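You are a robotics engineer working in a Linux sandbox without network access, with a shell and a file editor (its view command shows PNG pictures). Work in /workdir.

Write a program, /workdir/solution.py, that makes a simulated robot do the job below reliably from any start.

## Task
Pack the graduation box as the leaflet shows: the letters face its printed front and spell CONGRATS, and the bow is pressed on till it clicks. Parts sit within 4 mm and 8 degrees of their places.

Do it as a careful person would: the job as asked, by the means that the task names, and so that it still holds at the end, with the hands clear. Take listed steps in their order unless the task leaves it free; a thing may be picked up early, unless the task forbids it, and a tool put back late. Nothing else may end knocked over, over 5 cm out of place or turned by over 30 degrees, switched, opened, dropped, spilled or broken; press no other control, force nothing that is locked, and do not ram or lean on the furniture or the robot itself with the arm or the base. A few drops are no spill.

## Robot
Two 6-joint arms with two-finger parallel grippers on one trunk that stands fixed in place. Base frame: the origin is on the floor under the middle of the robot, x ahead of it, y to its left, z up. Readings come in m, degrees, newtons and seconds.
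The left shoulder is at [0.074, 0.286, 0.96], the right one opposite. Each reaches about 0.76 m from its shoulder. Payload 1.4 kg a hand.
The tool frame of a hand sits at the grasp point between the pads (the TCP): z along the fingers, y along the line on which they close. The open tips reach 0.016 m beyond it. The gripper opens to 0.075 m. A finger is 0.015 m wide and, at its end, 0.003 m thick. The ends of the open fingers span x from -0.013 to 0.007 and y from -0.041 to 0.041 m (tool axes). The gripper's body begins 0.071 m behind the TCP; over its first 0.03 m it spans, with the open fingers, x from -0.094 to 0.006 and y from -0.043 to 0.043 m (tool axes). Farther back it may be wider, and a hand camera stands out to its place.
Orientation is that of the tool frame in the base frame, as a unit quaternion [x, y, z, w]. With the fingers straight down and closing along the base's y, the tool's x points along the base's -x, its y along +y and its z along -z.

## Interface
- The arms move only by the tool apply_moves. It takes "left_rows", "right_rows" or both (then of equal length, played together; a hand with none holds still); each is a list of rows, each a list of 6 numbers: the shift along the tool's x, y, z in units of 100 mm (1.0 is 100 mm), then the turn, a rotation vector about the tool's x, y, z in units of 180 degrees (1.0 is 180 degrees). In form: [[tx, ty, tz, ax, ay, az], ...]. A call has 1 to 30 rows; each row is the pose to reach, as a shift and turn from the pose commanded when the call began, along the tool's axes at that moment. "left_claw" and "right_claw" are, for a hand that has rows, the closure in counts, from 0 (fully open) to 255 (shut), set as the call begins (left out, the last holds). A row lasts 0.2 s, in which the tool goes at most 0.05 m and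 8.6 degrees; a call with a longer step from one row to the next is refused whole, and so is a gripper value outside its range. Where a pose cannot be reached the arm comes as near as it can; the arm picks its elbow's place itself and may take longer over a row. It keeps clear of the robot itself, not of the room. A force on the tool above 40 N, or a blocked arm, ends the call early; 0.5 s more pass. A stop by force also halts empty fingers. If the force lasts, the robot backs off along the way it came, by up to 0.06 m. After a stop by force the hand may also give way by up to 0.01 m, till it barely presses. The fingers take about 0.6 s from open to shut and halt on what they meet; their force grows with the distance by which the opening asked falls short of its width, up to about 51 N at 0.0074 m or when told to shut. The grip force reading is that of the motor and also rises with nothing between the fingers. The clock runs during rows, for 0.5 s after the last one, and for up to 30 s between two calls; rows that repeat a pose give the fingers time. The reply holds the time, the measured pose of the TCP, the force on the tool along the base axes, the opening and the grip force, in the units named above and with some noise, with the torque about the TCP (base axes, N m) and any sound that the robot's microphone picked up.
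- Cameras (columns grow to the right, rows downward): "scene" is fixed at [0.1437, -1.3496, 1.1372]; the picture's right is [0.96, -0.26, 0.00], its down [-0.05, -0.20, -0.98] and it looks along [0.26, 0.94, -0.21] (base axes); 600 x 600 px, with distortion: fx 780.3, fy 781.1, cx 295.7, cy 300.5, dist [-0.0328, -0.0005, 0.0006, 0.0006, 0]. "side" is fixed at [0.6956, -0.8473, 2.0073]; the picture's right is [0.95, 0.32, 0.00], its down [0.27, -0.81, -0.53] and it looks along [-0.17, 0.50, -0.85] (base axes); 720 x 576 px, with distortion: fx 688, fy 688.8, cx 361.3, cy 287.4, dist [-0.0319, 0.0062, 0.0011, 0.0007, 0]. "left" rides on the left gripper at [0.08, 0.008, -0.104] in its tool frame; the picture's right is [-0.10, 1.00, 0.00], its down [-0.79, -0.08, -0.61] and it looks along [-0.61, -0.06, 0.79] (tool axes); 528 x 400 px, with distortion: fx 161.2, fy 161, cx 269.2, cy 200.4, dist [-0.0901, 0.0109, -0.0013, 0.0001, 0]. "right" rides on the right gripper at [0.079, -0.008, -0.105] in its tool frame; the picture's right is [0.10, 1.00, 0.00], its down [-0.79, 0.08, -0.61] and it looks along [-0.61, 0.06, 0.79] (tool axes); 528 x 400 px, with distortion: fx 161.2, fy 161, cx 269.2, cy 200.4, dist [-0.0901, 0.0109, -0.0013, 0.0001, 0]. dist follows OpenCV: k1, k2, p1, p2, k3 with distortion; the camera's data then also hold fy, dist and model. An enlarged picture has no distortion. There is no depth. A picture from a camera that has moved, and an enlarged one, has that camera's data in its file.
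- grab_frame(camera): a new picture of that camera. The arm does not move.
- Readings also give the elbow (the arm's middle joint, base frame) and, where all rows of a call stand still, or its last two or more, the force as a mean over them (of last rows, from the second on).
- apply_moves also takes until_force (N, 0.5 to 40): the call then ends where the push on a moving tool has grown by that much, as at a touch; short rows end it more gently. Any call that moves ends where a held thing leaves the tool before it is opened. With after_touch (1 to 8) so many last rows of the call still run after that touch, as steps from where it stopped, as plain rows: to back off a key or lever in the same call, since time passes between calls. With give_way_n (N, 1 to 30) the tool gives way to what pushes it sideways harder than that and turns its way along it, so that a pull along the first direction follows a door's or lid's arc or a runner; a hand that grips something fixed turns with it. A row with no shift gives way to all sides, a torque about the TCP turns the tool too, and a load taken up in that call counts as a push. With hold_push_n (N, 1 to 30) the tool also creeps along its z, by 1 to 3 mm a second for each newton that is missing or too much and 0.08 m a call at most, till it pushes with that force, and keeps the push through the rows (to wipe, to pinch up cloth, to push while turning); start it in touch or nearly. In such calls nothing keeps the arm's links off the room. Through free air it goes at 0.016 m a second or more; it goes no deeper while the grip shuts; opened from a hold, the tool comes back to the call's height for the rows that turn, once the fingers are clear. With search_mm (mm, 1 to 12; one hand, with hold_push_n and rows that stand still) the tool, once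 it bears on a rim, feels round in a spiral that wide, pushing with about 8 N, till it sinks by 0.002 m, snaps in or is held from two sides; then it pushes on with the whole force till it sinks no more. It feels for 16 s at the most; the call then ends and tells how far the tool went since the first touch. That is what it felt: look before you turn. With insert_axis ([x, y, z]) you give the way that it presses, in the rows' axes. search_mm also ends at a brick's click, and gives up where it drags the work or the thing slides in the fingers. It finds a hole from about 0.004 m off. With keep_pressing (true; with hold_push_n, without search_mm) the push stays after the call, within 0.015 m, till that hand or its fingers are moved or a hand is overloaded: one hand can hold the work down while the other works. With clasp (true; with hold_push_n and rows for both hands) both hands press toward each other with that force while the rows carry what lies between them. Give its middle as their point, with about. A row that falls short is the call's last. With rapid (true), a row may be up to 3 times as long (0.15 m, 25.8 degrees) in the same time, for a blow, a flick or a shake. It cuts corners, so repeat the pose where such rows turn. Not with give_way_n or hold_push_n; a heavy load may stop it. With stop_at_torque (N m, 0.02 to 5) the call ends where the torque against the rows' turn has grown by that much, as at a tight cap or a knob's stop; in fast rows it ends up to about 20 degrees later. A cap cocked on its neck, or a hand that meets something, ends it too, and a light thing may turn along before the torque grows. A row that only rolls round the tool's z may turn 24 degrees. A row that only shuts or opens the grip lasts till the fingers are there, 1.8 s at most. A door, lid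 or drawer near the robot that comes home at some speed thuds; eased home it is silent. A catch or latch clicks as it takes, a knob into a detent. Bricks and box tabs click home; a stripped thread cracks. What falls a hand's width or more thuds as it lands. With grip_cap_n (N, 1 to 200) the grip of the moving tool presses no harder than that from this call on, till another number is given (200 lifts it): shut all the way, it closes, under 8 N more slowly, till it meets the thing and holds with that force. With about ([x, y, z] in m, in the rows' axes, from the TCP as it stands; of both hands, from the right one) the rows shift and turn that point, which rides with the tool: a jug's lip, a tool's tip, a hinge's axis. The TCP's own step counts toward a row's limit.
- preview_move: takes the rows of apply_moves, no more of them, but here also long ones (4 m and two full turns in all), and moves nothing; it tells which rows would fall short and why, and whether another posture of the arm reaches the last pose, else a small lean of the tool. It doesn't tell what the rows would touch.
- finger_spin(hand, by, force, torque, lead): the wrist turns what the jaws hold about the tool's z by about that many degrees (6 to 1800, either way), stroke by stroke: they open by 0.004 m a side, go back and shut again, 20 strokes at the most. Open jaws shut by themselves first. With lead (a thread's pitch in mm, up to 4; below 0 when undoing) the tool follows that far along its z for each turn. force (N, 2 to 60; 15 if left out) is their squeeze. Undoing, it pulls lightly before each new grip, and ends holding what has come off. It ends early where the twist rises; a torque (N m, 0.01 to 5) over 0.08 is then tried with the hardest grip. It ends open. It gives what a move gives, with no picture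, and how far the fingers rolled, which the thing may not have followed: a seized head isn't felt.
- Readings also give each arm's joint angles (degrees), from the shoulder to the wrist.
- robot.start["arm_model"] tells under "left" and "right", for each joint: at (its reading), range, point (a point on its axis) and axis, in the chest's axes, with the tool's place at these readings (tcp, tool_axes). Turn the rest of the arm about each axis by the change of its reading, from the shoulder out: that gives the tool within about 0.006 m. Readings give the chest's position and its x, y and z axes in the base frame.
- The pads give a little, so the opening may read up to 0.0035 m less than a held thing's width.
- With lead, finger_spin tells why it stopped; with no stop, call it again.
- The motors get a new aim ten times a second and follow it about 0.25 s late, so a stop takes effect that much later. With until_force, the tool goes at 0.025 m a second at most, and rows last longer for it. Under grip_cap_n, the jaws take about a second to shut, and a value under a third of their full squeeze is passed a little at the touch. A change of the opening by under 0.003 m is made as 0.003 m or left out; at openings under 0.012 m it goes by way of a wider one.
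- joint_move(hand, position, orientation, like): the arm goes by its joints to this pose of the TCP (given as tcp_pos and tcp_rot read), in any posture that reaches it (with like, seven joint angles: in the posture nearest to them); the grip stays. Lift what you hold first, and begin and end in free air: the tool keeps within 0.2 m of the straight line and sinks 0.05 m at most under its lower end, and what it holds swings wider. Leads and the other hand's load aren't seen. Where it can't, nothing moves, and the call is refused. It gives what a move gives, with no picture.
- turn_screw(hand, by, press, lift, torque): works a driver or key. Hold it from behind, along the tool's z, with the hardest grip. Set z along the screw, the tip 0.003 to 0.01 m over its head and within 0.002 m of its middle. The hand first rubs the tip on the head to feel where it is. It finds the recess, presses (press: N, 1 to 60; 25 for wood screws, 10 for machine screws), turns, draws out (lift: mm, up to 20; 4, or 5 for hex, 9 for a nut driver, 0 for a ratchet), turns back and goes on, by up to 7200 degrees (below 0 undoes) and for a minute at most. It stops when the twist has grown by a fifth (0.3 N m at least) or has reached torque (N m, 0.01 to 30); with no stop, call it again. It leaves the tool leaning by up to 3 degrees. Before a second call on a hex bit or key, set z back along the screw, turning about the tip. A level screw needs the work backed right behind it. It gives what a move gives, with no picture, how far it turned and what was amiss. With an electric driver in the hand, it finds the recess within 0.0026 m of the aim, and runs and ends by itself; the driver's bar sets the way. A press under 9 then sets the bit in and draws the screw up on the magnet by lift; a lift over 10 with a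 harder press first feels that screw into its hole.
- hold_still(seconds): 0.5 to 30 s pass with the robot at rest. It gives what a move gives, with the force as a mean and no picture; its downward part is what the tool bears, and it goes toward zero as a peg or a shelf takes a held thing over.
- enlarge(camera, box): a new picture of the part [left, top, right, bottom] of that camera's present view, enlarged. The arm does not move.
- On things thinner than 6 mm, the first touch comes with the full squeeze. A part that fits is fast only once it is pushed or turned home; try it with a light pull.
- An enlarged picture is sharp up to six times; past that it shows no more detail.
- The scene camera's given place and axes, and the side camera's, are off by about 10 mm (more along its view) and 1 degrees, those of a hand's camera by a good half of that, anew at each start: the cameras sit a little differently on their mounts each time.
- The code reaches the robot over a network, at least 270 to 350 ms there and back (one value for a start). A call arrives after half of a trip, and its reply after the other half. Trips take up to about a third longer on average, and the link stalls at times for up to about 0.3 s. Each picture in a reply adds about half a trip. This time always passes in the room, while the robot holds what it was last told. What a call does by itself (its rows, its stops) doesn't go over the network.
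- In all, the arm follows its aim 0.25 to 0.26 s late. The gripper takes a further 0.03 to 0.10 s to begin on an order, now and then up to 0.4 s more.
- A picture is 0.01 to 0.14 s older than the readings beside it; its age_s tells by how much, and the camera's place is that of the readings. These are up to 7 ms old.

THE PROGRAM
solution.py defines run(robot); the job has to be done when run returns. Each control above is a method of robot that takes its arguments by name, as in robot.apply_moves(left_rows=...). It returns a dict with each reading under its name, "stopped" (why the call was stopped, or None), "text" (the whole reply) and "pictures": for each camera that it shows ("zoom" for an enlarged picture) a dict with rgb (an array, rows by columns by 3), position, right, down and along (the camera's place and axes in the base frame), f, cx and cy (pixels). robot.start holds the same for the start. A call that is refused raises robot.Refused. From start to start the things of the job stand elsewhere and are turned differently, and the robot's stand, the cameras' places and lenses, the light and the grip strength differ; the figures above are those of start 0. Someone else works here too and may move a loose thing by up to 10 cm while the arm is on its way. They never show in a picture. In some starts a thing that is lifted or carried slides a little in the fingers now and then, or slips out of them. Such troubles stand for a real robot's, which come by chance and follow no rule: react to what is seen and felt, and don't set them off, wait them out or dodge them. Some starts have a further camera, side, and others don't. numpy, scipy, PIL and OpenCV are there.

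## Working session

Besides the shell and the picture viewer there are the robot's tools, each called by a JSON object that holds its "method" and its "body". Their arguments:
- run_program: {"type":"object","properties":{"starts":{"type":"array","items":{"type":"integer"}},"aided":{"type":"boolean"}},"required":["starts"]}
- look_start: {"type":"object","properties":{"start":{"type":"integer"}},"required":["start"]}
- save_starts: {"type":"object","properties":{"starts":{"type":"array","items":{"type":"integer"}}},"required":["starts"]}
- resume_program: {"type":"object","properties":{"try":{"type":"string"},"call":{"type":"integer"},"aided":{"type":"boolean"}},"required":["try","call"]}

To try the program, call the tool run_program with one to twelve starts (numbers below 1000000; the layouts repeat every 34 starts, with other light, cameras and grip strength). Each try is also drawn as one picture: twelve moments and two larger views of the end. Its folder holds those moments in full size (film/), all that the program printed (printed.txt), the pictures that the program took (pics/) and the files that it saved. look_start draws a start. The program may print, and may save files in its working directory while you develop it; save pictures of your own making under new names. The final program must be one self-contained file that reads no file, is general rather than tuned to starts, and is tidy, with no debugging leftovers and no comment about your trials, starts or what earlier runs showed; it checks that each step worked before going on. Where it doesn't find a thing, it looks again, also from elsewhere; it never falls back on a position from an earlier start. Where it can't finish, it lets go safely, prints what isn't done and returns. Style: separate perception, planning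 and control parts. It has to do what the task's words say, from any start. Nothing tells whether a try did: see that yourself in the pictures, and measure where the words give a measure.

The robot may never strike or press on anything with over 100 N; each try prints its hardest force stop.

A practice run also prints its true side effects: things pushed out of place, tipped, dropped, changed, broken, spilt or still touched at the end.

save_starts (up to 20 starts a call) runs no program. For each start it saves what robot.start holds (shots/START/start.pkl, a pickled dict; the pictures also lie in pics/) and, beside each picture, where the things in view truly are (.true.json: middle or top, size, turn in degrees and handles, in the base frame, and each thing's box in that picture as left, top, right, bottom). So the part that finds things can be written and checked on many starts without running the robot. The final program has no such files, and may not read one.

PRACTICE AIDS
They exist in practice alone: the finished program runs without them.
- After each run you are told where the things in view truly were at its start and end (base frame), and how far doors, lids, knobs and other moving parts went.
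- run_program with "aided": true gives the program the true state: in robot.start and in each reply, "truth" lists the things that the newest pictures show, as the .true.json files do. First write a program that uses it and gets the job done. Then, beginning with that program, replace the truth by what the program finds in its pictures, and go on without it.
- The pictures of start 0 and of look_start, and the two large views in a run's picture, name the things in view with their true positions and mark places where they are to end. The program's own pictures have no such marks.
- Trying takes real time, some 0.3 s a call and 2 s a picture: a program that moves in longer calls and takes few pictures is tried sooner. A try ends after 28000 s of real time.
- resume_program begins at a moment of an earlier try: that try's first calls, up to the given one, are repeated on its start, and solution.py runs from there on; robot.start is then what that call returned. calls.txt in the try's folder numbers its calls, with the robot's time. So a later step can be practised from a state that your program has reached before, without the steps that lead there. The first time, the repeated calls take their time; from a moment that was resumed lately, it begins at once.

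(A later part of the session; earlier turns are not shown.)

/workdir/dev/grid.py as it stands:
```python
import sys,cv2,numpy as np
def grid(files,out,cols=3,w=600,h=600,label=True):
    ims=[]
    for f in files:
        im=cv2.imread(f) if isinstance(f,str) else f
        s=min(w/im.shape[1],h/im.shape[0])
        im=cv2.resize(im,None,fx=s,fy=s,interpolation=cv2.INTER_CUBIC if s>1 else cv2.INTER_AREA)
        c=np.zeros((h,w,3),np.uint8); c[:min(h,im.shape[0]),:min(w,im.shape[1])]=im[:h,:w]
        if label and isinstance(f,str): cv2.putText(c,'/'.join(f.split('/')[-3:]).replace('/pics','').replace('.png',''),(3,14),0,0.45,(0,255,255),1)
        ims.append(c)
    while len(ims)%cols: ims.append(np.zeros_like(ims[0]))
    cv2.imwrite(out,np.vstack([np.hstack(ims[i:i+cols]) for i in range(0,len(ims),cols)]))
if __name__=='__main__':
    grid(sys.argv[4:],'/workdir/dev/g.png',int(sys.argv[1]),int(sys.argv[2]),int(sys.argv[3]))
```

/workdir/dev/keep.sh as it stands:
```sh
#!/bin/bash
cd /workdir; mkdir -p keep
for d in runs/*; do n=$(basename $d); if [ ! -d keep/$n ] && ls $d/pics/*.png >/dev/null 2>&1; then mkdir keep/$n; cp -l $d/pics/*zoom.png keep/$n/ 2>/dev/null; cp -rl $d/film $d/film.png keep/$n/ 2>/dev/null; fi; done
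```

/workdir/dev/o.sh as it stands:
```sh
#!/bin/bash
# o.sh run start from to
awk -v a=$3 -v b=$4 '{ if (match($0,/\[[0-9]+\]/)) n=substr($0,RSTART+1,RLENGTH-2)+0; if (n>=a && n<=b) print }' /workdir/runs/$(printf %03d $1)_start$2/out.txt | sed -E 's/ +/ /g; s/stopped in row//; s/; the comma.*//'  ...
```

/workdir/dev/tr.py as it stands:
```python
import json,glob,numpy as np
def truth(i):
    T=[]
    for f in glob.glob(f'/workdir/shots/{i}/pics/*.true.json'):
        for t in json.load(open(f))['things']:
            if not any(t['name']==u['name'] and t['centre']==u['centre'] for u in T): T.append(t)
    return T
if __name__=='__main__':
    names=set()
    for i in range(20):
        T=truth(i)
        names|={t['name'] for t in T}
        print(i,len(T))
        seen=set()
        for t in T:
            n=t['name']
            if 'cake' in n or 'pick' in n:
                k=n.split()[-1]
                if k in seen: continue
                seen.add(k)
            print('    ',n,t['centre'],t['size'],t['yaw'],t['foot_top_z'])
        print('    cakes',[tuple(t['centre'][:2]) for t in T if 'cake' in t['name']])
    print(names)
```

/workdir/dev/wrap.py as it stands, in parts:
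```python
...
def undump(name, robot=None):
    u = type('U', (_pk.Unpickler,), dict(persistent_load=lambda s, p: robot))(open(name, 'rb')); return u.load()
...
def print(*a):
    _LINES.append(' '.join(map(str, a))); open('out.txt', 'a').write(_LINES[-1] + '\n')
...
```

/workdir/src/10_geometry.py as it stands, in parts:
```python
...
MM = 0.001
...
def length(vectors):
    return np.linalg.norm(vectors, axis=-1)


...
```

```bash
cd /workdir && cat src/65_hand.py src/70_job.py src/40_calibration.py
```

```text
class Hand:
    """Takes things and puts them down with one arm, guided by its camera."""

    def __init__(self, arm, eye, planner):
        self.arm, self.eye, self.planner, self.scene = arm, eye, planner, planner.scene
        self.load = self.hold = self.usual_hold = None

    def moved(self, stopped=None):
        thing = self.load
        if thing:
            thing.pose = self.arm.pose @ self.hold
            if self.arm.gap < 0.2 * thing.shape.grip.width * MM:
                self.lose_load()
        if stopped:
            raise Stopped(stopped)

    def lose_load(self):
        thing, self.load, self.arm.weight = self.load, None, 0.0
        thing.pose, thing.level = upright(*origin(thing.pose)[:2], self.scene.table, heading(thing.pose)), self.scene.table
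        raise Lost(thing)

    def recover(self):
        """Gets clear after a stop and makes sure of the load."""
        self.rise(0.015)
        if self.load:
            self.check_hold()

    def glide(self, poses, stride=0.03, **options):
        self.moved(self.arm.glide(poses, stride, **options))

    def straight(self, pose, stride=0.008, **options):
        self.glide(blend(self.arm.pose, pose), stride, **options)

    def rise(self, height=HOVER):
        self.straight(shift(z=height) @ self.arm.pose, 0.01)

    def go_above(self, pose, **options):
        """Goes up and across to a place over the pose."""
        up, across = route(self.scene, self.arm.model, self.arm.pose, pose, self.arm.gap, self.load)
        if up[-1, 2, 3] > up[0, 2, 3] + 5 * MM:
            self.glide(up, 0.02)
        self.arm.anchor()
        self.glide(across, **options)

    def park(self):
        self.go_above(radial_pose(self.arm.model, *PARKING))

    def look_at(self, *things, margin=0.015):
        corners = np.concatenate([carry(thing.pose, thing.shape.corners) for thing in things])
        return self.eye.look_at(corners + margin * unit_length(corners - corners.mean(0)))

    def locate(self, thing, reach, view=None, **limits):
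        view = view or self.look_at(thing, margin=0.01 + reach)
        fit = self.scene.measure(thing, [view], reach, **limits)
        note("locate", thing, [view], fit)
        if fit.points < 30:
            return
        is_grazing = view.pose[2, 3] < thing.middle[2] + 0.08
        if fit.trust < thing.shape.least_support * (0.55 if is_grazing else 1) or apart(fit.pose, thing.pose) > 2 * reach:
            raise Lost(thing)
        if fit.support > thing.shape.usable_support:
            self.scene.accept(thing, fit)

    def look_over(self, spot, distance):
        self.go_above(overview_pose(self.arm.model, spot, distance), **self.arm.jaws(FULL_GAP))

    def search(self, thing):
        """Looks for a thing round its last place, from one spot after another."""
        for x, y in SEARCH:
            spot = np.r_[origin(thing.pose)[:2] + [x, y], self.scene.table]
            self.look_over(spot, 0.32)
            for pose in self.scene.guesses(thing, self.eye.look_at(spot + circle(0.12 + thing.shape.radius, 0))):
                if self.scene.confirm(thing, pose, self.look_at(replace(thing, pose=pose), margin=0.025)):
                    return
        raise Trouble(f"the {thing.name} was not found again")

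    def track(self, thing, target, reach):
        """Looks at the thing. Returns the hand's target, moved as the thing turned out to have moved."""
        before = thing.pose
        self.locate(thing, reach)
        is_round = thing.shape.symmetry > 2
        return (shift(*origin(thing.pose) - origin(before)) if is_round else thing.pose @ inverse(before)) @ target

    def reach_for(self, thing, target, gap):
        """Comes down to a target at the thing, looking at the thing on the way. Returns the target as last seen."""
        self.go_above(shift(z=HOVER) @ target, **self.arm.jaws(gap))
        target = self.track(thing, target, 14 * MM)
        for _ in range(3):
            self.straight(shift(z=HOVER) @ target, 0.015)
            target = self.track(thing, target, 8 * MM)
            self.straight(shift(z=0.4 * HOVER) @ target)
            self.straight(target)
            note("down", thing, target, self.arm)
            self.arm.rest()
            target = self.track(thing, target, 6 * MM)
            if length(carry(self.arm.pose, PAD) - carry(target, PAD)) < 6.5 * MM:
                return target
            self.arm.aim_off()
        raise Stopped(f"the hand did not get to the {thing.name}")

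    def pinch(self, thing):
        """Shuts the fingers on a delicate thing, a little further each time, till they just press on it."""
        grip = thing.shape.grip
        for squash in grip.squash + np.arange(0, 6, 0.6):
            self.arm.grip(grip.force, grip.width * thing.shape.unit - squash * MM)
            if self.arm.feels_load():
                return
            self.arm.open_to(opening(thing.shape))
        self.rise()
        raise Lost(thing)

    def take(self, thing, grasp):
        arm = self.arm
        target = self.reach_for(thing, thing.pose @ grasp, opening(thing.shape))
        if thing.shape.grip.squash:
            self.pinch(thing)
        else:
            arm.grip(thing.shape.grip.force)
        note("gripped", thing, target, arm)
        centring = shift(y=-carry(inverse(arm.pose) @ target, PAD)[1])
        self.load, self.hold = thing, centring @ inverse(arm.pose) @ thing.pose
        self.usual_hold = self.hold
        self.moved()
        thing.base, arm.weight = None, thing.shape.grip.weight

    def check_hold(self):
        thing = self.load
        view = self.look_at(thing, margin=0.02)
        thing.pose = view.hand @ self.usual_hold
        fit, has_slid = self.scene.measure_held(thing, view)
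        note("hold", thing, [view], fit)
        if thing.shape.grip.squash and fit.support < thing.shape.sure_support - 0.15 and not self.arm.feels_load():
            self.lose_load()
        if fit.support > 0.8 * thing.shape.least_support:
            self.hold = inverse(view.hand) @ fit.pose
            if has_slid:
                self.usual_hold = self.hold
        self.moved()
        return view

    def misses(self, goal):
        """How far the load's foot is from where it should be; for a snug one, all round its rim."""
        rim = self.load.shape.footprint * self.load.shape.snug
        return carry(self.load.pose, rim) - carry(goal, rim)

    def locate_seat(self, seat, reach, view=None):
        """Looks at the seat's base. A cake is too small to show how far away it is, so the box tells that."""
        if isinstance(seat.base.shape, Cake):
            if not view:
                self.locate(seat.base.bottom, reach)
            self.locate(seat.base, 5 * MM, view, rise=0.3 * MM)
        elif seat.base.shape and not view:
            self.locate(seat.base, reach)

    def line_up(self, seat, bias):
        """Brings the load just above its seat. Returns its attitude there, or None if the arm cannot give it one."""
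        thing, attitude, over = self.load, None, shift(*bias, seat.depth + 6 * MM)
        for attempt, allowance in enumerate([0, 1, 1, 1.2, 1.4, 1.8]):
            if attempt < 2:
                attitude = self.planner.attitude(self.arm.side, thing, self.hold, seat.pose)
                if attitude is None:
                    return None
            target = over @ seat.pose @ attitude @ inverse(self.hold)
            if attempt == 0:
                self.go_above(shift(z=0.02) @ target)
            else:
                if attempt > 1:
                    self.arm.aim_off()
                    self.straight(shift(z=0.02) @ target)
                self.straight(target)
                note("hover", thing, target, self.arm)
                self.arm.rest()
            self.check_hold()
            self.locate_seat(seat, 6 * MM if attempt else 14 * MM)
            miss = self.misses(over @ seat.pose @ attitude)
            note("miss", thing, miss, None)
            if length(miss[:, :2]).max() < allowance * (thing.shape.tolerance if seat.base.shape else 10 * MM):
                return attitude
        return None

    def lower(self, seat, attitude, height, bias=(0, 0)):
        """Lowers the load to that height over its seat. Returns how far its foot is off, if it did not get there."""
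        self.straight(shift(*bias, height) @ seat.pose @ attitude @ inverse(self.hold), free=False)
        note("seated", self.load, shift(z=height) @ seat.pose @ attitude @ inverse(self.hold), self.arm)
        self.arm.rest()
        self.locate_seat(seat, 6 * MM, self.check_hold())
        goal = shift(z=height) @ seat.pose @ attitude
        miss = self.misses(goal)
        note("miss", self.load, miss, None)
        is_in = miss[:, 2].max() < 0.5 * (seat.depth - height) and length(miss[0, :2]) < 3.5 * self.load.shape.tolerance
        return None if is_in and lean(inverse(goal) @ self.load.pose) < 12 * DEG else miss[0, :2]

    def put(self, seat):
        """Sets the load into its seat. Returns whether it went in."""
        thing, bias = self.load, np.zeros(2)
        for _ in range(4):
            attitude = self.line_up(seat, bias)
            if attitude is None:
                break
            miss = self.lower(seat, attitude, 0.55 * seat.depth, bias) if isinstance(seat.base.shape, Cake) else None
            miss = self.lower(seat, attitude, 0) if miss is None else miss
            if miss is None:
                self.release(seat.pose[2, 3], seat.base if seat.base.shape else None)
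                if thing.base and not seat.holds(thing):
                    self.locate(thing.base, 8 * MM)
                    self.locate(thing, 7 * MM)
                return True
            bias = -0.6 * thing.shape.tolerance * unit_length(miss)
            self.rise(0.02)
        return False

    def release(self, level, base=None):
        thing = self.load
        if self.arm.weight:
            self.arm.bear(0)
        self.arm.open_to(letting_go(thing.shape))
        self.load, thing.level, thing.base, thing.is_askew = None, level, base, False
        thing.pose = upright(*origin(thing.pose)[:2], level, heading(thing.pose))
        self.rise()
        self.locate(thing, 7 * MM)

    def press(self, thing, target):
        """Presses on the thing with shut fingers, harder and harder till it clicks."""
        self.reach_for(thing, target, 0)
        for force in PRESSING_FORCES:
            self.moved(self.arm.bear(-force, 3))
            if self.arm.clicked:
                break
        self.moved(self.arm.bear(0, 3))
        self.rise()
        self.locate(thing, 7 * MM)

    def drag(self, thing, grasp, step):
        base = thing.base
        self.take(thing, grasp)
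        self.glide(slide(thing.pose, thing.pose @ step, 12) @ inverse(self.hold), 0.01, free=False)
        self.arm.rest()
        self.release(thing.level, base)

    def tow(self, thing, path, end):
        self.glide(self.reach_for(thing, path[0], 0) @ inverse(path[0]) @ path, 0.008, free=False)
        thing.pose = end
        self.straight(shift(*0.01 * unit_length(origin(path[0]) - origin(path[-1]))) @ self.arm.pose)
        self.rise()
        self.search(thing)


# ======================================================================================
# The job
# ======================================================================================

class Job:
    def __init__(self, robot):
        self.robot, self.active, self.seats, self.cakes = robot, None, {}, []
        self.arms = {side: Arm(robot, side) for side in ("left", "right")}
        self.eyes = {side: Eye(robot, arm) for side, arm in self.arms.items()}

    def park(self, arm):
        arm.travel(radial_pose(arm.model, *PARKING), **arm.jaws(FULL_GAP))

    def calibrate(self):
        for arm in self.arms.values():
            self.park(arm)
        calibration = Calibration({side: arm.model for side, arm in self.arms.items()}, self.arms["left"].model.base[2] - 0.22)
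        self.views, box_views = [], []
        for side, arm in self.arms.items():
            eye = self.eyes[side]
            for x, y in FIRST_LOOKS:
                arm.travel(overview_pose(arm.model, origin(calibration.box) + [x, y, 0]))
                if calibration.sight(side, eye.look()):
                    break
            else:
                raise Trouble("the box was not found")
            target, fingers = origin(calibration.box), []
            for index, pose in enumerate(viewing_poses(arm.model, target, target[2], 11)):
                arm.travel(pose, **arm.jaws((FULL_GAP, 0.03, 0.05)[index % 3]))
                view = eye.look_at(carry(calibration.box, rectangle(0.18, 0.12, 0)))
                if calibration.sight(side, view):
                    box_views.append(view)
                if index % 2:
                    fingers.append(eye.look(Eye.FINGERS))
            calibration.sight_fingers(side, fingers)
            arm.anchor()
            for x, y in SURVEY[side]:
                spot = np.array([target[0] + x, y, target[2]])
                arm.travel(overview_pose(arm.model, spot), **arm.jaws(FULL_GAP))
                self.views.append(eye.look_at(spot + circle(0.23, 0)))
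            self.park(arm)
        self.calibration = calibration
        for view in self.views + box_views:
            view.locate()
        box, shape = calibration.box, Box(calibration.scale)
        box = max((box, box @ turn(Z, np.pi)), key=lambda pose: np.median(shape.print_seen(box_views, pose) or [0.04]))
        self.scene = Scene(self.views, box, calibration.scale, self.robot.start["chest position"])
        self.planner = Planner(self.scene, calibration.models)
        self.hands = {side: Hand(self.arms[side], self.eyes[side], self.planner) for side in self.arms}

    def hand(self, side):
        """That hand, once the other has made room."""
        if self.active not in (None, side):
            self.hands[self.active].park()
        self.active = side
        return self.hands[side]

    def seat(self, base, x, y, z, depth):
        unit = base.shape.unit
        return Seat(base, np.array([x, y, z]) * unit, depth * unit, self.scene.box)

    def persist(self, step, *arguments):
        """Repeats a step till it says that it is done, looking again for whatever it has lost."""
        troubles = []
        for _ in range(10):
            try:
                while troubles:
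                    self.mend(troubles.pop())
                if step(*arguments):
                    return
            except (Lost, Stopped) as trouble:
                troubles.append(trouble)
        raise Trouble("a step kept failing")

    def mend(self, trouble):
        if isinstance(trouble, Stopped):
            self.hands[self.active].recover()
        else:
            note("lost", trouble.thing, None, None)
            free = [side for side, hand in self.hands.items() if not hand.load]
            self.hand(min(free, key=lambda side: length(self.arms[side].model.base - trouble.thing.middle))).search(self.scene.landmark(trouble.thing))

    def transfer(self, thing, move, seat):
        hand = self.hand(move.side)
        note("move", thing, move, None)
        hand.take(thing, move.grasp)
        hand.rise()
        self.unload(hand, seat)

    def unload(self, hand, seat):
        """Puts the hand's load into the seat or, failing that, on the table."""
        if not hand.put(seat) and not any(hand.put(Seat.on_table(place)) for place in self.planner.free_places(hand.load)):
            raise Trouble(f"the {hand.load.name} could not be put down")

    def bring(self, thing, seat):
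        """One move towards having the thing in its seat. Returns whether it is there."""
        for side, hand in self.hands.items():
            if hand.load:
                self.unload(self.hand(side), seat)
        if seat.holds(thing):
            return True
        move = self.planner.transfer(thing, seat.pose)
        place, first, cost = self.planner.stopover(thing, seat.pose) if move.cost > 10 else (None, None, np.inf)
        if thing is self.scene.insert and min(cost, move.cost) > 16:
            side, path, end = self.planner.tow(thing, seat.pose)
            self.hand(side).tow(thing, path, end)
        elif cost + 2 < move.cost:
            self.transfer(thing, first, Seat.on_table(place))
        elif np.isfinite(move.cost):
            self.transfer(thing, move, seat)
        else:
            raise Trouble(f"the {thing.name} is out of reach")
        note("result", thing, seat, None)
        return seat.holds(thing)

    def draw_box(self, goal):
        """One move towards having the box at the goal. Returns whether it is there."""
        box = self.scene.box
        if apart(box.pose, goal) < 0.015 and abs(wrap(heading(box.pose) - heading(goal))) < 6 * DEG:
            return True
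        for thing in self.planner.in_the_way(box, goal):
            place, move, _ = self.planner.stopover(thing, None, self.planner.swept(box, goal))
            if not move:
                raise Trouble(f"the {thing.name} is in the way")
            self.transfer(thing, move, Seat.on_table(place))
        move = self.planner.drag(box, goal)
        note("move", box, move, None)
        if not np.isfinite(move.cost):
            raise Trouble("the box is out of reach")
        self.hand(move.side).drag(box, move.grasp, inverse(box.pose) @ goal)
        return False

    def place(self, thing, seat):
        self.persist(self.bring, thing, seat)
        self.seats[thing], thing.base = seat, seat.base

    def crooked_letters(self):
        """Looks over the filled box. Returns the picks that stand badly, each with its place."""
        box, hand, crooked = self.scene.box, self.hands[self.active], []
        hand.look_over(origin(box.pose), 0.28)
        hand.locate(box, 14 * MM)
        for (x, y), cake, pick in zip(SLOTS, self.cakes, self.scene.picks):
            view = hand.look_at(cake, pick)
            hand.locate(cake, 6 * MM, view, rise=0.1 * MM)
            hand.locate(pick, 5 * MM, view, rise=0.1 * MM)
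            place = self.seat(box, x, y, Box.FLOOR + Cake.HOLE_FLOOR, 0).pose
            middle = origin(cake.pose) + (origin(pick.pose) - origin(cake.pose)) * Pick.HALF_WAY
            note("stand", pick, place, middle)
            if length((middle - origin(place))[:2]) > 3.2 * MM or abs(wrap(heading(pick.pose) - heading(place), np.pi)) > 4 * DEG:
                crooked.append((pick, place))
        return crooked

    def straighten_letters(self):
        for _ in range(2):
            crooked = self.crooked_letters()
            for pick, place in crooked:
                goal = alike(upright(*origin(place)[:2], pick.pose[2, 3], heading(place)), pick.pose)
                move = self.planner.drag(pick, goal)
                note("move", pick, move, None)
                if np.isfinite(move.cost):
                    self.hand(move.side).drag(pick, move.grasp, inverse(pick.pose) @ goal)
            if not crooked:
                break
        return True

    def fasten(self, bow, seat):
        """One try at having the bow clicked home. Returns whether it is."""
        if not any(arm.clicked for arm in self.arms.values()):
            self.place(bow, seat)
        if not any(arm.clicked for arm in self.arms.values()):
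            side, target = self.planner.pressing(bow)
            self.hand(side).press(bow, target)
        return any(arm.clicked for arm in self.arms.values())

    def pack(self):
        scene, box, cakes = self.scene, self.scene.box, self.cakes
        if not self.seats:
            self.persist(self.draw_box, self.planner.packing_places()[0][0])
            self.place(scene.insert, self.seat(box, 0, 0, Box.FLOOR, 20))
            box.shape.fill()
        for (x, y), flavour in list(zip(SLOTS, FLAVOURS))[len([c for c in cakes if c in self.seats]):]:
            seat = self.seat(box, x, y, Box.FLOOR, 13)
            choice = [cake for cake in scene.cakes if cake.name.startswith(flavour) and cake not in cakes]
            cake = min(choice, key=lambda cake: 0 if seat.holds(cake) else self.planner.transfer(cake, seat.pose).cost)
            self.place(cake, seat)
            cakes.append(cake)
        for pick, cake in zip(scene.picks, cakes):
            if pick not in self.seats:
                self.place(pick, self.seat(cake, 0, 0, Cake.HOLE_FLOOR, 20))
        if box.shape.colour != "dark":
            self.persist(self.straighten_letters)
        box.shape.veil()
        if scene.lid not in self.seats:
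            self.place(scene.lid, self.seat(box, 0, 0, Box.LEDGE, 20))
        self.persist(self.fasten, scene.bow, self.seat(scene.lid, 0, 0, Lid.TOP + 2, 14))
        self.hands[self.active].park()


# ======================================================================================
# Perception: calibration of both arms on the box
# ======================================================================================

class Calibration:
    """The errors of both arms, the table's height and the kit's scale, from many views of the box."""

    # Joint offsets, sag, camera mount, drift, backlash and tilt of the shoulder, as in Kinematics.
    USUAL = np.r_[np.zeros(6), [0.035 * DEG] * 2, np.zeros(10), -0.5 * DEG, 0, Kinematics.BACKLASH, [-0.22 * DEG] * 2]
    SPREAD = np.r_[np.array([0.4, 0.4, 0.5, 3.5, 2.5, 2.5, 0.03, 0.03]) * DEG, [7 * MM] * 3, [0.5 * DEG] * 3,
                   [0.03] * 3, [0.5 * DEG] * 3, 0.2 * Kinematics.BACKLASH, [0.2 * DEG] * 2]
    SLACK = np.r_[[0.6 * MM] * 3, [0.12 * DEG] * 3]
    MIDDLE = np.array([0, 25, 80, 70, 90, 0]) * DEG

    def __init__(self, models, table):
        self.models = models
        self.mounts = {side: model.mount for side, model in models.items()}
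        self.sights = {side: [] for side in models}
        self.errors = {side: np.zeros(len(self.SPREAD)) for side in models}
        self.first_table = table
        self.fingers_seen = dict.fromkeys(models, False)
        self.kit = np.array([0.5, 0, table, 0, 0.97])

    @property
    def box(self):
        return upright(*self.kit[:4])

    @property
    def scale(self):
        return self.kit[4]

    def guesses(self, side, view):
        """Where the box may be; an arm without any sight yet may be far off."""
        if self.sights[side]:
            yield self.box
            return
        for table in self.kit[2] + np.array([0, 0.03, -0.03]):
            yield alike(candidates([view], Box(self.scale), table)[0][1], self.box)

    def sight(self, side, view):
        """Looks for the box in one more view and refines that arm. Returns whether it was found."""
        reaches = np.array([40, 30, 25, 20, 14, 9, 5, 3, 2, 1]) * MM
        fit = max((fit_shape([view], Box(self.scale), guess, [0.03] * 3 + [5 * DEG] * 3, reaches)
                   for guess in self.guesses(side, view)), key=lambda fit: fit.support)
        if fit.support < (0.7 if self.sights[side] else 0.85) or fit.points < 40:
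            return False
        first_arm = not any(sights for other, sights in self.sights.items() if other != side)
        if first_arm and not self.sights[side]:
            self.kit[[0, 1, 3]] = *origin(fit.pose)[:2], heading(fit.pose)
        lever = inverse(fit.pose) @ view.hand
        stretched = ramp(view.joints[2], 45 * DEG, 25 * DEG)
        slack = unscrew(lever @ screw(np.diag(self.SLACK * (1 + stretched))) @ inverse(lever))
        covariance = np.linalg.inv(fit.information + np.eye(6)) + slack.T @ slack
        seen = inverse(view.pose) @ fit.pose
        seen[:3, 3] /= self.scale
        self.sights[side].append((view.joints, view.lag, seen, np.linalg.cholesky(np.linalg.inv(covariance)).T))
        self.refine([side], first_arm, 8)
        return True

    def sight_fingers(self, side, views):
        """Finds the camera's true place on the hand from the outline of the fingers."""
        model = self.models[side]
        for view in views:
            view.pose = model.camera_in_hand
        reaches = np.array([14, 10, 7, 5, 3, 2, 1, 1]) * MM
        fit = fit_shape(views, Fingers(), np.eye(4), [8 * MM] * 3 + [0.5 * DEG] * 3, reaches)
        self.fingers_seen[side] = fit.support > 0.5
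        model.camera_in_hand = inverse(fit.pose) @ model.camera_in_hand if self.fingers_seen[side] else model.mount
        self.refine([other for other, sights in self.sights.items() if sights])

    def refine(self, sides, with_kit=True, rounds=30):
        """Fits from the present values and afresh; near a stretched elbow the fit has false minima."""
        def misses(values, least_bend):
            if with_kit:
                self.kit = values[-5:].copy()
            self.errors.update(zip(sides, values[:len(sides) * len(self.SPREAD)].reshape(len(sides), -1).copy()))
            usual = [(self.kit[2] - self.first_table) / 0.05, (self.scale - 0.97) / 0.05]
            return np.concatenate([usual] + [self.apply(side, least_bend) for side in sides])

        def solve(values, least_bend=0.0):
            return least_squares(misses, values, loss="soft_l1", f_scale=2, x_scale=steps, max_nfev=rounds, args=[least_bend])

        errors, kit = np.concatenate([self.errors[side] for side in sides]), self.kit[:5 * with_kit]
        steps = np.r_[np.ones(len(errors)), np.full(len(kit), 0.01)]
        results = solve(np.r_[errors, kit]), solve(solve(np.r_[0 * errors, kit], 50 * DEG).x)
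        misses(min(results, key=lambda result: result.cost).x, 0.0)

    def apply(self, side, least_bend):
        """Puts the errors into the arm's model. Returns how badly they fit, in standard deviations."""
        model = self.models[side]
        values = self.USUAL + self.errors[side] * self.SPREAD
        model.offsets, model.flex, mount, model.drift, model.backlash, tilt = np.split(values, [6, 8, 14, 20, 26])
        model.mount = self.mounts[side] @ screw(mount)
        model.stance = shift(*model.base) @ turn(X, model.sign * tilt[0]) @ turn(Y, tilt[1]) @ shift(*-model.base)
        astray = origin(model.camera(self.MIDDLE) @ inverse(model.mount)) - origin(model.forward(self.MIDDLE))
        used = [sight[0][2] > least_bend for sight in self.sights[side]]
        loose = origin(model.mount @ inverse(model.camera_in_hand)) * self.fingers_seen[side]
        return np.r_[self.errors[side], astray / (6 * MM), loose / (1.5 * MM), self.misfit(side)[used].ravel()]

    def misfit(self, side):
        model = self.models[side]
        joints, lags, seen, weights = map(np.array, zip(*self.sights[side]))
        expected = inverse(model.camera(joints + model.play(lags))) @ self.box
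        expected[:, :3, 3] /= self.scale
        return np.einsum("nij,nj->ni", weights, unscrew(inverse(seen) @ expected))
```

```bash
cd /workdir && dev/o.sh 62 8 96 140 150; echo; dev/o.sh 62 13 148 220 150; cat dev/chk.py | head -40; python3 dev/chk.py 62
```

```text
[99] gripped chocolate err 0.8 -1.8 2.9 | -0.1 -0.4 -0.1 gap 39.7 grip 0.5 F -0.8 -0.6 0.4 J3 75
[105] hold chocolate sup 0.03 n 161 d 0.7 -0.0 0.2 | 1.5 -1.4 -1.7 | truth -100.1 -579.9 79.3 yaw 7.9
[109] LOST chocolate cake
[114] again chocolate sup 0.03 n 173 d 11.0 16.5 -0.3 | -0.0 -0.0 -12.5 | truth -51.0 -657.5 -0.6 yaw -2.5
[115] again chocolate sup 0.04 n 188 d 6.5 23.2 -0.2 | -0.0 -0.0 1.7 | truth -100.5 -650.8 -0.5 yaw 11.7
[116] again chocolate sup 0.15 n 163 d 20.6 2.4 1.5 | -0.0 0.0 -3.4 | truth -68.4 -434.6 1.2 yaw 6.6
[120] again chocolate sup 0.03 n 173 d -1.6 20.9 -0.7 | 0.0 -0.0 -4.7 | truth -87.7 -650.2 -1.0 yaw 5.3
[121] again chocolate sup 0.04 n 229 d -10.3 -0.0 0.6 | -0.0 -0.1 -11.3 | truth -96.4 -425.0 0.3 yaw -1.3
[125] again chocolate sup 0.06 n 184 d -15.6 6.6 1.1 | 0.1 -0.2 -20.1 | truth 3.3 -670.4 0.7 yaw -10.1
[126] again chocolate sup 0.04 n 219 d 0.2 12.2 0.0 | -0.0 -0.0 0.9 | truth -94.8 -661.8 -0.3 yaw 10.9
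[130] again chocolate sup 0.04 n 226 d -10.9 16.0 -0.1 | 0.0 0.0 -10.8 | truth -99.9 -424.0 -0.4 yaw -0.8
[134] again chocolate sup 0.05 n 178 d -15.0 12.4 -0.0 | 0.0 -0.1 2.2 | truth 141.9 -454.6 -0.3 yaw 12.2
[135] again chocolate sup 0.05 n 174 d -9.4 -18.0 -0.1 | 0.0 -0.1 -2.0 | truth 141.6 -443.0 -0.4 yaw 8.0
[136] again chocolate sup 0.04 n 178 d 11.9 12.5 -0.3 | 0.0 0.0 19.4 | truth 36.9 -664.5 -0.6 yaw -15.6

[148] locate chocolate sup 0.82 n 238 d -0.3 1.0 -0.0 | -0.1 0.1 -0.0 | truth -3.3 -1.1 1.9 yaw -22.3
[148] result chocolate 0.3 -0.5 -0.0 yaw 44.6 True
== lemon cake left tilt 24 cost 2.5
[152] locate lemon cake sup 0.90 n 232 d -1.9 0.2 3.0 | 0.2 -0.2 -0.7 | truth -4.5 -0.9 7.2 yaw 22.3
[154] locate lemon cake sup 0.84 n 222 d -0.3 0.2 -0.7 | 0.1 -0.1 -0.3 | truth -4.7 -0.6 6.5 yaw 22.0
[156] down lemon cake err -2.1 0.8 -0.7 | 0.3 0.6 -0.3 gap 58.0 grip 0.1 F 0.5 -1.4 1.1 J3 143
[158] locate lemon cake sup 0.79 n 197 d -1.0 0.7 -0.5 | -0.3 0.4 0.5 | truth -5.5 0.3 6.1 yaw -22.4
 [159] STOPPED [' 1 (left hand): the held thing left the tool
[169] gripped lemon cake err -1.6 0.8 -0.4 | 0.2 0.5 -0.2 gap 39.5 grip 0.1 F 0.9 -0.6 -0.3 J3 143
[174] hold lemon cake sup 0.79 n 135 d 3.6 -0.0 -1.8 | -0.6 -1.1 0.4 | truth 0.5 -0.1 0.3 yaw -22.1
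[175] locate box sup 1.00 n 284 d 0.4 -0.9 0.2 | 0.1 0.0 -0.0 | truth -2.8 -0.5 2.7 yaw -89.8
[175] miss lemon cake max 3.8 z 47.1 47.1
[176] hover lemon cake err -0.2 -0.7 -0.8 | -0.0 0.1 -0.2 gap 37.8 grip 0.6 F -2.1 1.0 0.2 J3 65
[178] hold lemon cake sup 0.77 n 138 d 1.2 -2.8 -2.1 | 0.3 -0.6 -0.1 | truth -2.1 -3.5 0.6 yaw 22.3
[179] locate box sup 1.00 n 258 d 0.1 -0.0 -0.6 | 0.0 0.0 0.0 | truth -2.7 -0.5 2.1 yaw -89.8
[179] miss lemon cake max 0.8 z -0.6 -0.6
[180] seated lemon cake err -0.2 -1.1 -1.4 | 0.1 0.3 -0.2 gap 37.8 grip 0.7 F -1.5 -0.8 0.7 J3 66
[182] hold lemon cake sup 0.64 n 117 d 1.6 -2.9 -2.4 | 1.5 -0.6 0.6 | truth -2.0 -3.5 0.1 yaw -21.4
[182] miss lemon cake max 0.7 z -2.0 -2.0
[185] locate lemon cake sup 0.63 n 223 d 0.2 0.7 -1.0 | -0.0 -0.1 -1.1 | truth -2.3 -2.3 0.6 yaw -22.4
[185] result lemon cake -0.1 -0.1 -1.0 yaw -30.6 True
== red velvet cake right tilt 16 cost 1.4
[192] locate red velvet sup 0.91 n 234 d -2.5 0.9 2.5 | 0.3 -0.1 -0.1 | truth -3.2 -1.3 6.8 yaw 22.4
[194] locate red velvet sup 0.87 n 243 d -0.8 -0.0 -1.3 | 0.2 -0.0 -0.1 | truth -4.0 -1.3 5.5 yaw 22.3
[196] down red velvet err -0.7 0.3 -1.2 | 0.1 0.3 -0.0 gap 58.5 grip 0.1 F 0.5 0.5 1.0 J3 78
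[198] locate red velvet sup 0.78 n 220 d 0.3 0.1 -1.0 | -0.3 0.1 -0.2 | truth -3.7 -1.1 4.5 yaw 22.1
[203] gripped red velvet err -0.3 -0.0 -0.3 | 0.3 0.2 -0.2 gap 37.5 grip 1.0 F 0.4 -0.1 1.8 J3 78
[208] hold red velvet sup 0.85 n 156 d 3.4 0.4 -2.3 | 0.4 -0.7 0.0 | truth -0.4 -0.8 0.7 yaw 22.3
[209] locate box sup 0.98 n 284 d 0.2 -0.8 1.5 | 0.0 0.0 -0.1 | truth -2.5 -1.3 3.7 yaw -89.9
[209] miss red velvet max 3.0 z 43.9 43.9
[210] hover red velvet err -1.0 -0.6 0.1 | 0.1 -0.1 0.2 gap 37.5 grip 1.5 F 0.3 -0.6 0.1 J3 76
[212] hold red velvet sup 0.86 n 160 d 3.6 0.5 -2.4 | 0.5 -0.8 0.1 | truth -0.2 0.0 0.2 yaw 22.2
[213] locate box sup 0.99 n 270 d -0.8 0.3 -0.6 | 0.0 0.0 0.1 | truth -3.3 -1.1 3.0 yaw -89.8
[213] miss red velvet max 1.4 z 0.3 0.3
[214] seated red velvet err -0.3 -1.8 1.4 | -0.0 -0.2 -0.1 gap 37.5 grip 0.8 F 0.0 -0.3 2.1 J3 77
[216] hold red velvet sup 0.73 n 78 d -15.4 -0.5 8.2 | -0.2 57.8 3.5 | truth 3.8 -0.2 4.6 yaw -19.8
[216] miss red velvet max 18.3 z 11.0 11.0
# chk.py run : end state of all its starts from the truth, and a digest
from off import *
import re
def judge(T):
    P=lambda t: upright(*t['centre'],t['yaw']*DEG)
    B=[t for t in T if 'box' in t['name']][0]; s=max(B['size'])/.278; z0=B['foot_top_z'][0]; I=inverse(upright(*B['centre'][:2],z0,B['yaw']*DEG)); out=[]; bad=[]
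    cols='red orange yellow green teal blue'.split(); w={}
    for t in T:
        p=carry(I,t['centre'])/MM; n=t['name']; y=abs(wrap((t['yaw']-B['yaw'])*DEG,np.pi))/DEG
        if 'insert' in n: k,g='ins',[0,0,21*s]
        elif 'cake' in n:
            i=np.argmin(length(np.array(SLOTS)*s-p[:2])); k,g,y='cake',np.r_[SLOTS[i],23.7]*s,0
            if not n.startswith(FLAVOURS[i]): bad.append('flavour')
        elif 'pick' in n: k,g='pick',np.r_[SLOTS[cols.index(n.split()[0])],50.7]*s
        else: continue
        e=length(p-g); w.setdefault(k,[]).append((e,y,t.get('tilt',0)))
        if e>4 or y>8 or t.get('tilt',0)>5: bad.append('%s %.1f/%d/%d'%(n[:6],e,y,t.get('tilt',0)))
    return 's %.3f '%s+' '.join('%s %.1f/%d'%(k,*np.max(v,0)[:2]) for k,v in w.items())+(' BAD '+','.join(bad[:3]) if bad else '')
if __name__=='__main__':
  for n in sys.argv[1:]:
    for d in sorted(glob.glob('/workdir/runs/%03d_*'%int(n)),key=lambda d:int(d.split('start')[1])):
        L=undump(d+'/log.pkl')['log']; T={}
        full=[e[3]['truth'] for e in L if len(e[3].get('truth',[]))>=16]
        o=open(d+'/out.txt').read() if os.path.exists(d+'/out.txt') else ''
        print(d.split('_')[-1],'calls',len(L),'moves',o.count('\n=='),'fails',re.findall(r'\[(\d+)\] result.*False',o),'snap' in o,judge(full[-1]) if full else '')
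start8 calls 136 moves 0 fails [] False s 0.950 ins 336.0/13 cake 442.2/0 pick 476.7/4 BAD card i 336.0/13/0,flavour,chocol 123.0/0/0
start12 calls 813 moves 19 fails [] True s 1.000 ins 0.0/0 cake 1.6/0 pick 3.0/1
start13 calls 217 moves 3 fails [] False s 0.932 ins 1.1/0 cake 380.9/0 pick 422.9/15 BAD red ve 25.4/0/22,lemon  192.7/0/0,lemon  345.8/0/0
start16 calls 865 moves 23 fails [] True s 0.975 ins 1.1/0 cake 1.9/0 pick 1.8/1
```

```bash
cd /workdir && cat dev/off.py | head -60; cat > dev/tl.py <<'E'
# tl.py run start from to word : timeline of calls with the truth of the thing nearest to the active hand
from off import *
n,st,a,b=map(int,sys.argv[1:5]); w=sys.argv[5]
L=undump('/workdir/runs/%03d_start%d/log.pkl'%(n,st))['log']
side='left'
for c,name,kw,e in L:
    for s in ('left','right'):
        if s+'_rows' in kw or kw.get('hand')==s or kw.get('camera')==s: side=s
    if not a<=c<=b: continue
    p=np.array(e[side+'_tcp_pos']) if side+'_tcp_pos' in e else None
    if p is None: continue
    T=[t for t in e.get('truth',[]) if w in t['name']]
    t=min(T,key=lambda t:length(np.array(t['centre'])-p)) if T else None
    print(c,name[:5],side[0],'t%.1f'%e['clock'],len(kw.get(side+'_rows',[])),kw.get(side+'_claw',''),np.round(p/MM).astype(int),'g%.1f f%.1f'%(e[side+'_finger_gap']/MM,e[side+'_gripper_force']),(np.round(np.array(t['centre'])/MM).astype(int),t['yaw'],t.get('tilt')) if t else '', 'STOP' if e.get('stopped') else '')
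E
python3 dev/tl.py 62 8 92 109 chocolate;  python3 dev/tl.py 62 13 209 217 'red velvet'
```

```text
# offline helpers: loads the current sources and a run's views
import glob,os,sys,numpy as np,cv2,copy,time
exec(''.join(open(f).read() for f in sorted(glob.glob('/workdir/src/[0-8]*.py')))+open('/workdir/dev/wrap.py').read())
sys.path.insert(0,'/workdir/dev'); os.system('/workdir/dev/keep.sh')
from grid import grid
from tr import truth
np.set_printoptions(precision=3,suppress=True,linewidth=170)
def rundir(n,st): return '/workdir/runs/%03d_start%d'%(n,st)
class Run:
    def __init__(s,n,st):
        s.d=rundir(n,st); s.st=st; L=undump(s.d+'/log.pkl'); s.views={v.call:v for v in L['views']}; s.moves=L['moves']; s.log=L['log']; s.notes=L.get('notes')
        s.files=sorted([f for f in glob.glob(s.d.replace('/runs/','/keep/')+'/*_zoom.png')],key=lambda f:int(os.path.basename(f).split('_')[0]))
        s.files=dict(zip(sorted(s.views),s.files[-len(s.views):]))
        s.job=undump(s.d+'/job.pkl') if os.path.exists(s.d+'/job.pkl') else None
    def view(s,call,recal=False):
        v=copy.copy(s.views[call]); v.raw=cv2.imread(s.files[call])
        v.rgb=cv2.GaussianBlur(np.minimum(v.raw[...,::-1]/v.white,255/v.white.max()).astype(np.float32),(0,0),0.7); v.colours={}
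        if recal: v.model=s.job.arms[v.side].model; v.locate()
        return v
def overlay(v,items,up=1.2,label=None):
    im=cv2.resize(v.raw,None,fx=up,fy=up,interpolation=cv2.INTER_CUBIC)
    for it in items:
        shape,pose=it[:2]; col=it[2] if len(it)>2 else (0,0,255)
        for p,n,c in (visible_contour(v,shape,pose,()) if hasattr(shape,'contour') else [(shape,0,0)]):
            for q in v.project(carry(pose,p))[0]:
                if abs(q).max()<3000: cv2.circle(im,tuple(np.round((q+0.5)*up*4-2).astype(int)),3,col,-1,cv2.LINE_AA,2)
    cv2.putText(im,label or '%d %s'%(v.call,v.side),(3,14),0,0.5,(0,255,255),1)
    return im
def show(ims,cols=3,w=634,h=479): grid(ims,'/workdir/dev/g.png',cols,w,h)
SETS=sorted([(22,15),(22,17),(22,3),(22,14),(21,1),(21,7)]+[(24,i) for i in (0,2,4,5,6,8,9,10,11,12)],key=lambda x:x[1])
def survey(n,st):
    R=Run(n,st); return R,[R.view(v.call,True) for v in R.job.views],R.job.calibration
def survey(n,st):
    R=Run(n,st); f=sorted(glob.glob(R.d+'/job*.pkl'),key=os.path.getmtime)[0]; R.job=undump(f); return R,[R.view(v.call,True) for v in R.job.views],R.job.calibration
del print
92 apply r t206.9 6  [438   6 777] g59.1 f0.0 (array([440,  11, 761]), -55.0, 0) 
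93 apply r t208.2 2  [438   6 777] g59.1 f0.1 (array([440,  11, 761]), -55.0, 0) 
95 apply r t210.9 2 119 [439   6 777] g39.7 f0.5 (array([441,  10, 761]), -55.0, 0) 
96 hold_ r t212.2 0  [439   6 777] g39.7 f0.4 (array([441,  10, 761]), -55.0, 0) 
97 hold_ r t213.6 0  [439   6 777] g39.7 f0.8 (array([441,  10, 761]), -55.0, 0) 
98 hold_ r t214.9 0  [439   6 777] g39.7 f0.8 (array([441,  10, 761]), -55.0, 0) 
99 hold_ r t216.3 0  [439   6 777] g39.7 f0.6 (array([441,  10, 761]), -55.0, 0) 
100 apply r t218.8 8  [436   4 815] g39.7 f0.1 (array([441,   9, 761]), -55.0, 0) 
101 apply r t220.9 6  [435   3 859] g39.7 f0.1 (array([441,   9, 761]), -55.0, 0) 
102 joint r t221.9 0  [435   3 859] g39.7 f0.0 (array([441,   9, 761]), -55.0, 0) 
103 apply r t228.8 30  [ 346 -571  856] g39.7 f0.2 (array([441,   9, 761]), -55.0, 0) 
104 apply r t230.0 2  [ 340 -574  856] g39.7 f0.1 (array([441,   9, 761]), -55.0, 0) 
106 hold_ r t232.4 0  [ 340 -574  856] g39.7 f0.1 (array([441,   9, 761]), -55.0, 0) 
107 hold_ r t233.8 0  [ 340 -574  856] g39.7 f0.1 (array([441,   9, 761]), -55.0, 0) 
108 hold_ r t235.1 0  [ 340 -574  856] g39.7 f0.0 (array([441,   9, 761]), -55.0, 0) 
109 hold_ r t236.5 0  [ 340 -574  856] g39.7 f0.1 (array([441,   9, 761]), -55.0, 0) 
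210 apply r t417.5 10  [466 -81 800] g37.5 f1.5 (array([471, -79, 789]), -154.0, 1) 
211 apply r t418.7 2  [467 -81 800] g37.5 f1.3 (array([471, -79, 789]), -154.0, 1) 
214 apply r t421.9 6  [466 -81 782] g37.5 f0.8 (array([471, -79, 773]), -153.0, 22) 
215 apply r t423.2 2  [467 -81 782] g37.5 f1.6 (array([471, -79, 773]), -153.0, 22) 
217 apply r t426.4 5  [467 -84 803] g37.5 f1.2 (array([470, -80, 793]), -153.0, 22) 
```

```bash
cd /workdir && cat dev/vv.py dev/keep.sh dev/x9.py; python3 dev/vv.py 62 3 13:192 13:212 13:216; df -h /workdir | tail -1; du -sh runs keep
```

```text
# vv.py run cols start:call ... : overlays of noted fits, found edge points green, missing red
from off import *
n=int(sys.argv[1]); cols=int(sys.argv[2]); up=1.2 if cols<4 else 0.9; ims=[]; Rs={}
for a in sys.argv[3:]:
    st,c=map(int,a.split(':')); R=Rs[st]=Rs.get(st) or Run(n,st)
    ns=[x for x in R.notes if 'calls' in x and x['calls'][-1]==c]; v=R.view(c); items=[]; lab=a
    for x in ns[-1:]:
        pose=x['fit'].pose; bl=[Thing('',s,p) for s,p in x['blockers']]; lab+=' %s %.2f %.2f'%(x['kind'],x['fit'].support,getattr(x['fit'],'weakest',0))
        if isinstance(x['shape'],Box) and not any(isinstance(b.shape,Lid) and apart(b.pose,pose)<0.1 for b in bl): x['shape']=Box(x['shape'].unit/MM)
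        for p,nn,col in visible_contour(v,x['shape'],pose,bl):
            px,d=v.project(carry(pose,p)); e,f=find_edges(v,col,px,nn,max(2.5,MM*v.focal/d.mean())); f&=length(e-px)<2*(0.35+v.focal/d*MM/6)
            items+=[(p[f],pose,(0,255,0)),(p[~f],pose,(0,0,255))]
    ims.append(overlay(v,items,up,lab))
show(ims,cols,int(528*up),int(400*up))
#!/bin/bash
cd /workdir; mkdir -p keep
for d in runs/*; do n=$(basename $d); if [ ! -d keep/$n ] && ls $d/pics/*.png >/dev/null 2>&1; then mkdir keep/$n; cp -l $d/pics/*zoom.png keep/$n/ 2>/dev/null; cp -rl $d/film $d/film.png keep/$n/ 2>/dev/null; fi; done
def run(robot):
    import traceback
    ch=lambda col:''.join('0123456789abcdefghijklmnopqrstuvwxyz'[int(np.clip(round(x),0,35))] for x in col)
    try:
        spy, job = resume(robot); sc = job.scene
        cakes = sorted(sc.cakes, key=lambda c: length(c.middle - job.arms['left'].model.base))
        for cake, (op, more) in zip(cakes, [(18, 1), (26, 1), (26, 3.5), (22, 1)] * 2):
            def step():
                out = []
                mv = job.planner.cheapest(cake, job.planner.taking(cake, cake.pose)); h = job.hand(mv.side); arm = h.arm; s = arm.side
                az = lambda p: np.arctan2(p[1, 1], p[0, 1]); w = 44.8 * cake.shape.unit; G = turn(Z, -wrap(az(mv.grasp), np.pi / 4)) @ mv.grasp
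                T = h.reach_for(cake, cake.pose @ G, opening(cake.shape)); q = arm.joints
                def go(g, n=1, dz=0, **o):
                    r = spy.apply_moves(**{s + '_rows': [[0, 0, dz, 0, 0, 0]] + [[0] * 6] * (n - 1)}, **o, **(arm.jaws(g) if g is not None else {})); arm.note(r); return r
                for i in range(40):
                    go(w + op * MM, grip_cap_n=200)
                    p = go(w - (4.2 + more) * MM, 2, -0.02, grip_cap_n=2)
                    a = go(w - 0.0042, 3, grip_cap_n=200)
                    out.append([(p[s + '_finger_gap'] - w) / MM, 2 * (w - a[s + '_finger_gap']) / MM, 2 * a[s + '_gripper_force'], bool(p['stopped']), bool(a['stopped'])])
                    if np.abs(arm.joints - q).max() > 0.7 * DEG or a['stopped']: arm.anchor()
                out = np.array(out); print('#', op, more, '%.0f' % out[:, 0].min(), *map(ch, out[:, 1:3].T), *out[:, 3:].sum(0))
                arm.open_to(opening(cake.shape)); h.rise()
                return True
            job.persist(step)
    except Trouble as e: _b.print('TROUBLE', e)
    except Exception as e: print(traceback.format_exc()); _b.print('CRASH', repr(e)[:100])
    finally: finish(_b._SPY)
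/dev/vda        252G  7.6G   74G  10% /
3.3G	runs
728K	keep
```

View /workdir/dev/g.png

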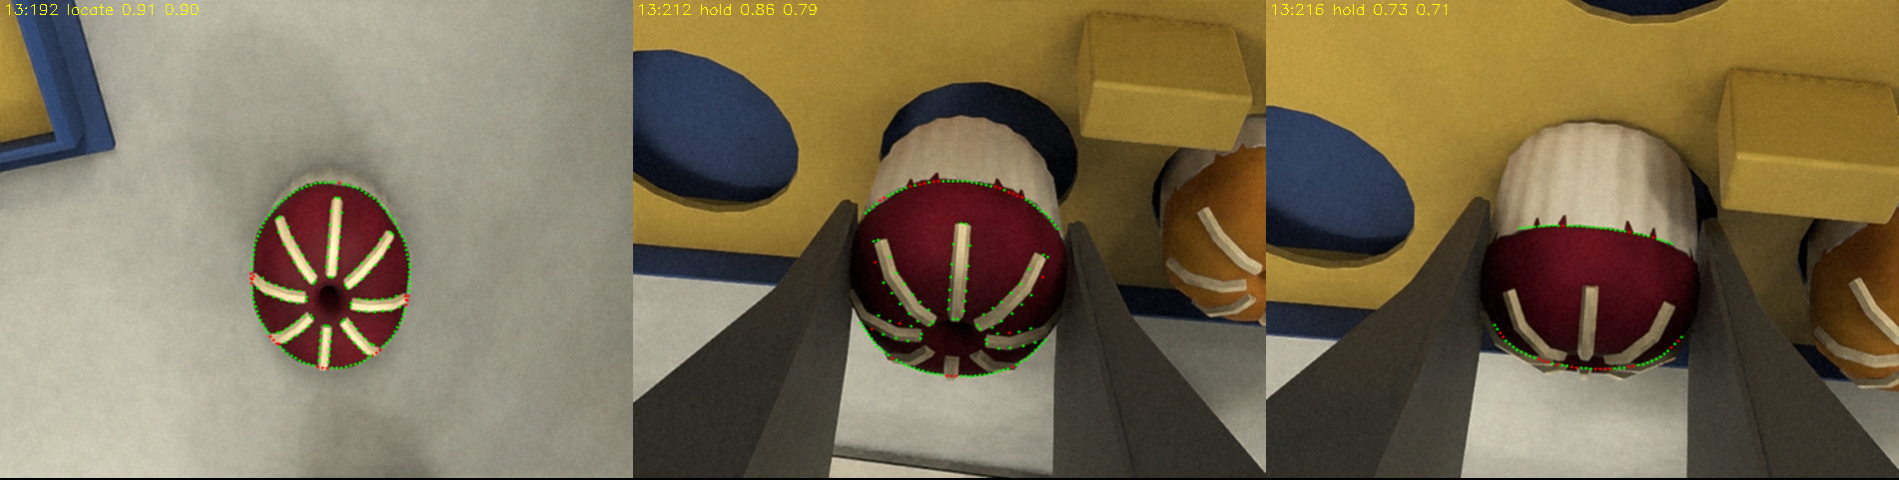

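```bash
cd /workdir && cat dev/t74.py; ls keep | tr '\n' ' '; ls runs/062_start12/pics | wc -l; ls keep/048_start10 | wc -l
```

```text
# relative errors (held thing minus base) at hover, along the horizontal line of sight / across / z
from off import *
import pickle
def err(x): 
    t=x['truth']; return carry(x['fit'].pose,[0,0,(t['foot_top_z'][1]-t['foot_top_z'][0])/2])-t['centre']
np.set_printoptions(precision=1)
for n,st in [(48,s) for s in (2,3,10,11,14)]+[(44,6),(44,7),(43,4),(38,0)]:
    R=Run(n,st); N=R.notes; out={'pick':[], 'cake':[]}; bad=0
    for i,x in enumerate(N[:-3]):
        if x['kind']=='hover' and N[i+1]['kind']=='hold' and N[i+2]['kind']=='locate' and N[i+1]['truth'] and N[i+2]['truth']:
            k='pick' if 'pick' in x['name'] else 'cake' if 'cake' in x['name'] else None
            if not k: continue
            v=R.views[N[i+1]['calls'][0]]; ray=origin(N[i+1]['fit'].pose)-origin(v.pose); T=turn(Z,-np.arctan2(ray[1],ray[0]))[:3,:3]
            out[k].append(np.r_[T@err(N[i+1]),T@(err(N[i+1])-err(N[i+2]))]/MM)
        if x['kind']=='seated' and 'pick' in x['name']: bad+=length(x['d'])>6*MM
    print(n,st,*['%s own %s rel %s sd %s'%(k,np.mean(a,0)[:3],np.mean(a,0)[3:],np.std(a,0)[3:]) for k,a in out.items()],bad)
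002_start0 026_start12 027_start12 028_start12 029_start12 030_start12 030_start2 031_start12 031_start2 032_start0 032_start46 033_start46 034_start46 035_start46 036_start46 037_start0 038_start0 038_start1 038_start3 038_start4 039_start3 040_start3 041_start37 042_start3 043_start1 043_start15 043_start4 043_start5 043_start6 043_start7 043_start8 043_start9 044_start1 044_start15 044_start3 044_start5 044_start6 044_start7 044_start8 044_start9 045_start3 046_start3 047_start3 048_start1 048_start10 048_start11 048_start14 048_start2 048_start3 048_start5 048_start8 049_start3 050_start2 050_start8 051_start2 051_start8 052_start8 053_start8 054_start8 055_start2 055_start8 056_start10 057_start10 057_start8 058_start10 058_start8 059_start2 059_start8 060_start2 061_start2 061_start8 062_start12 062_start13 062_start16 062_start8 586
289
```

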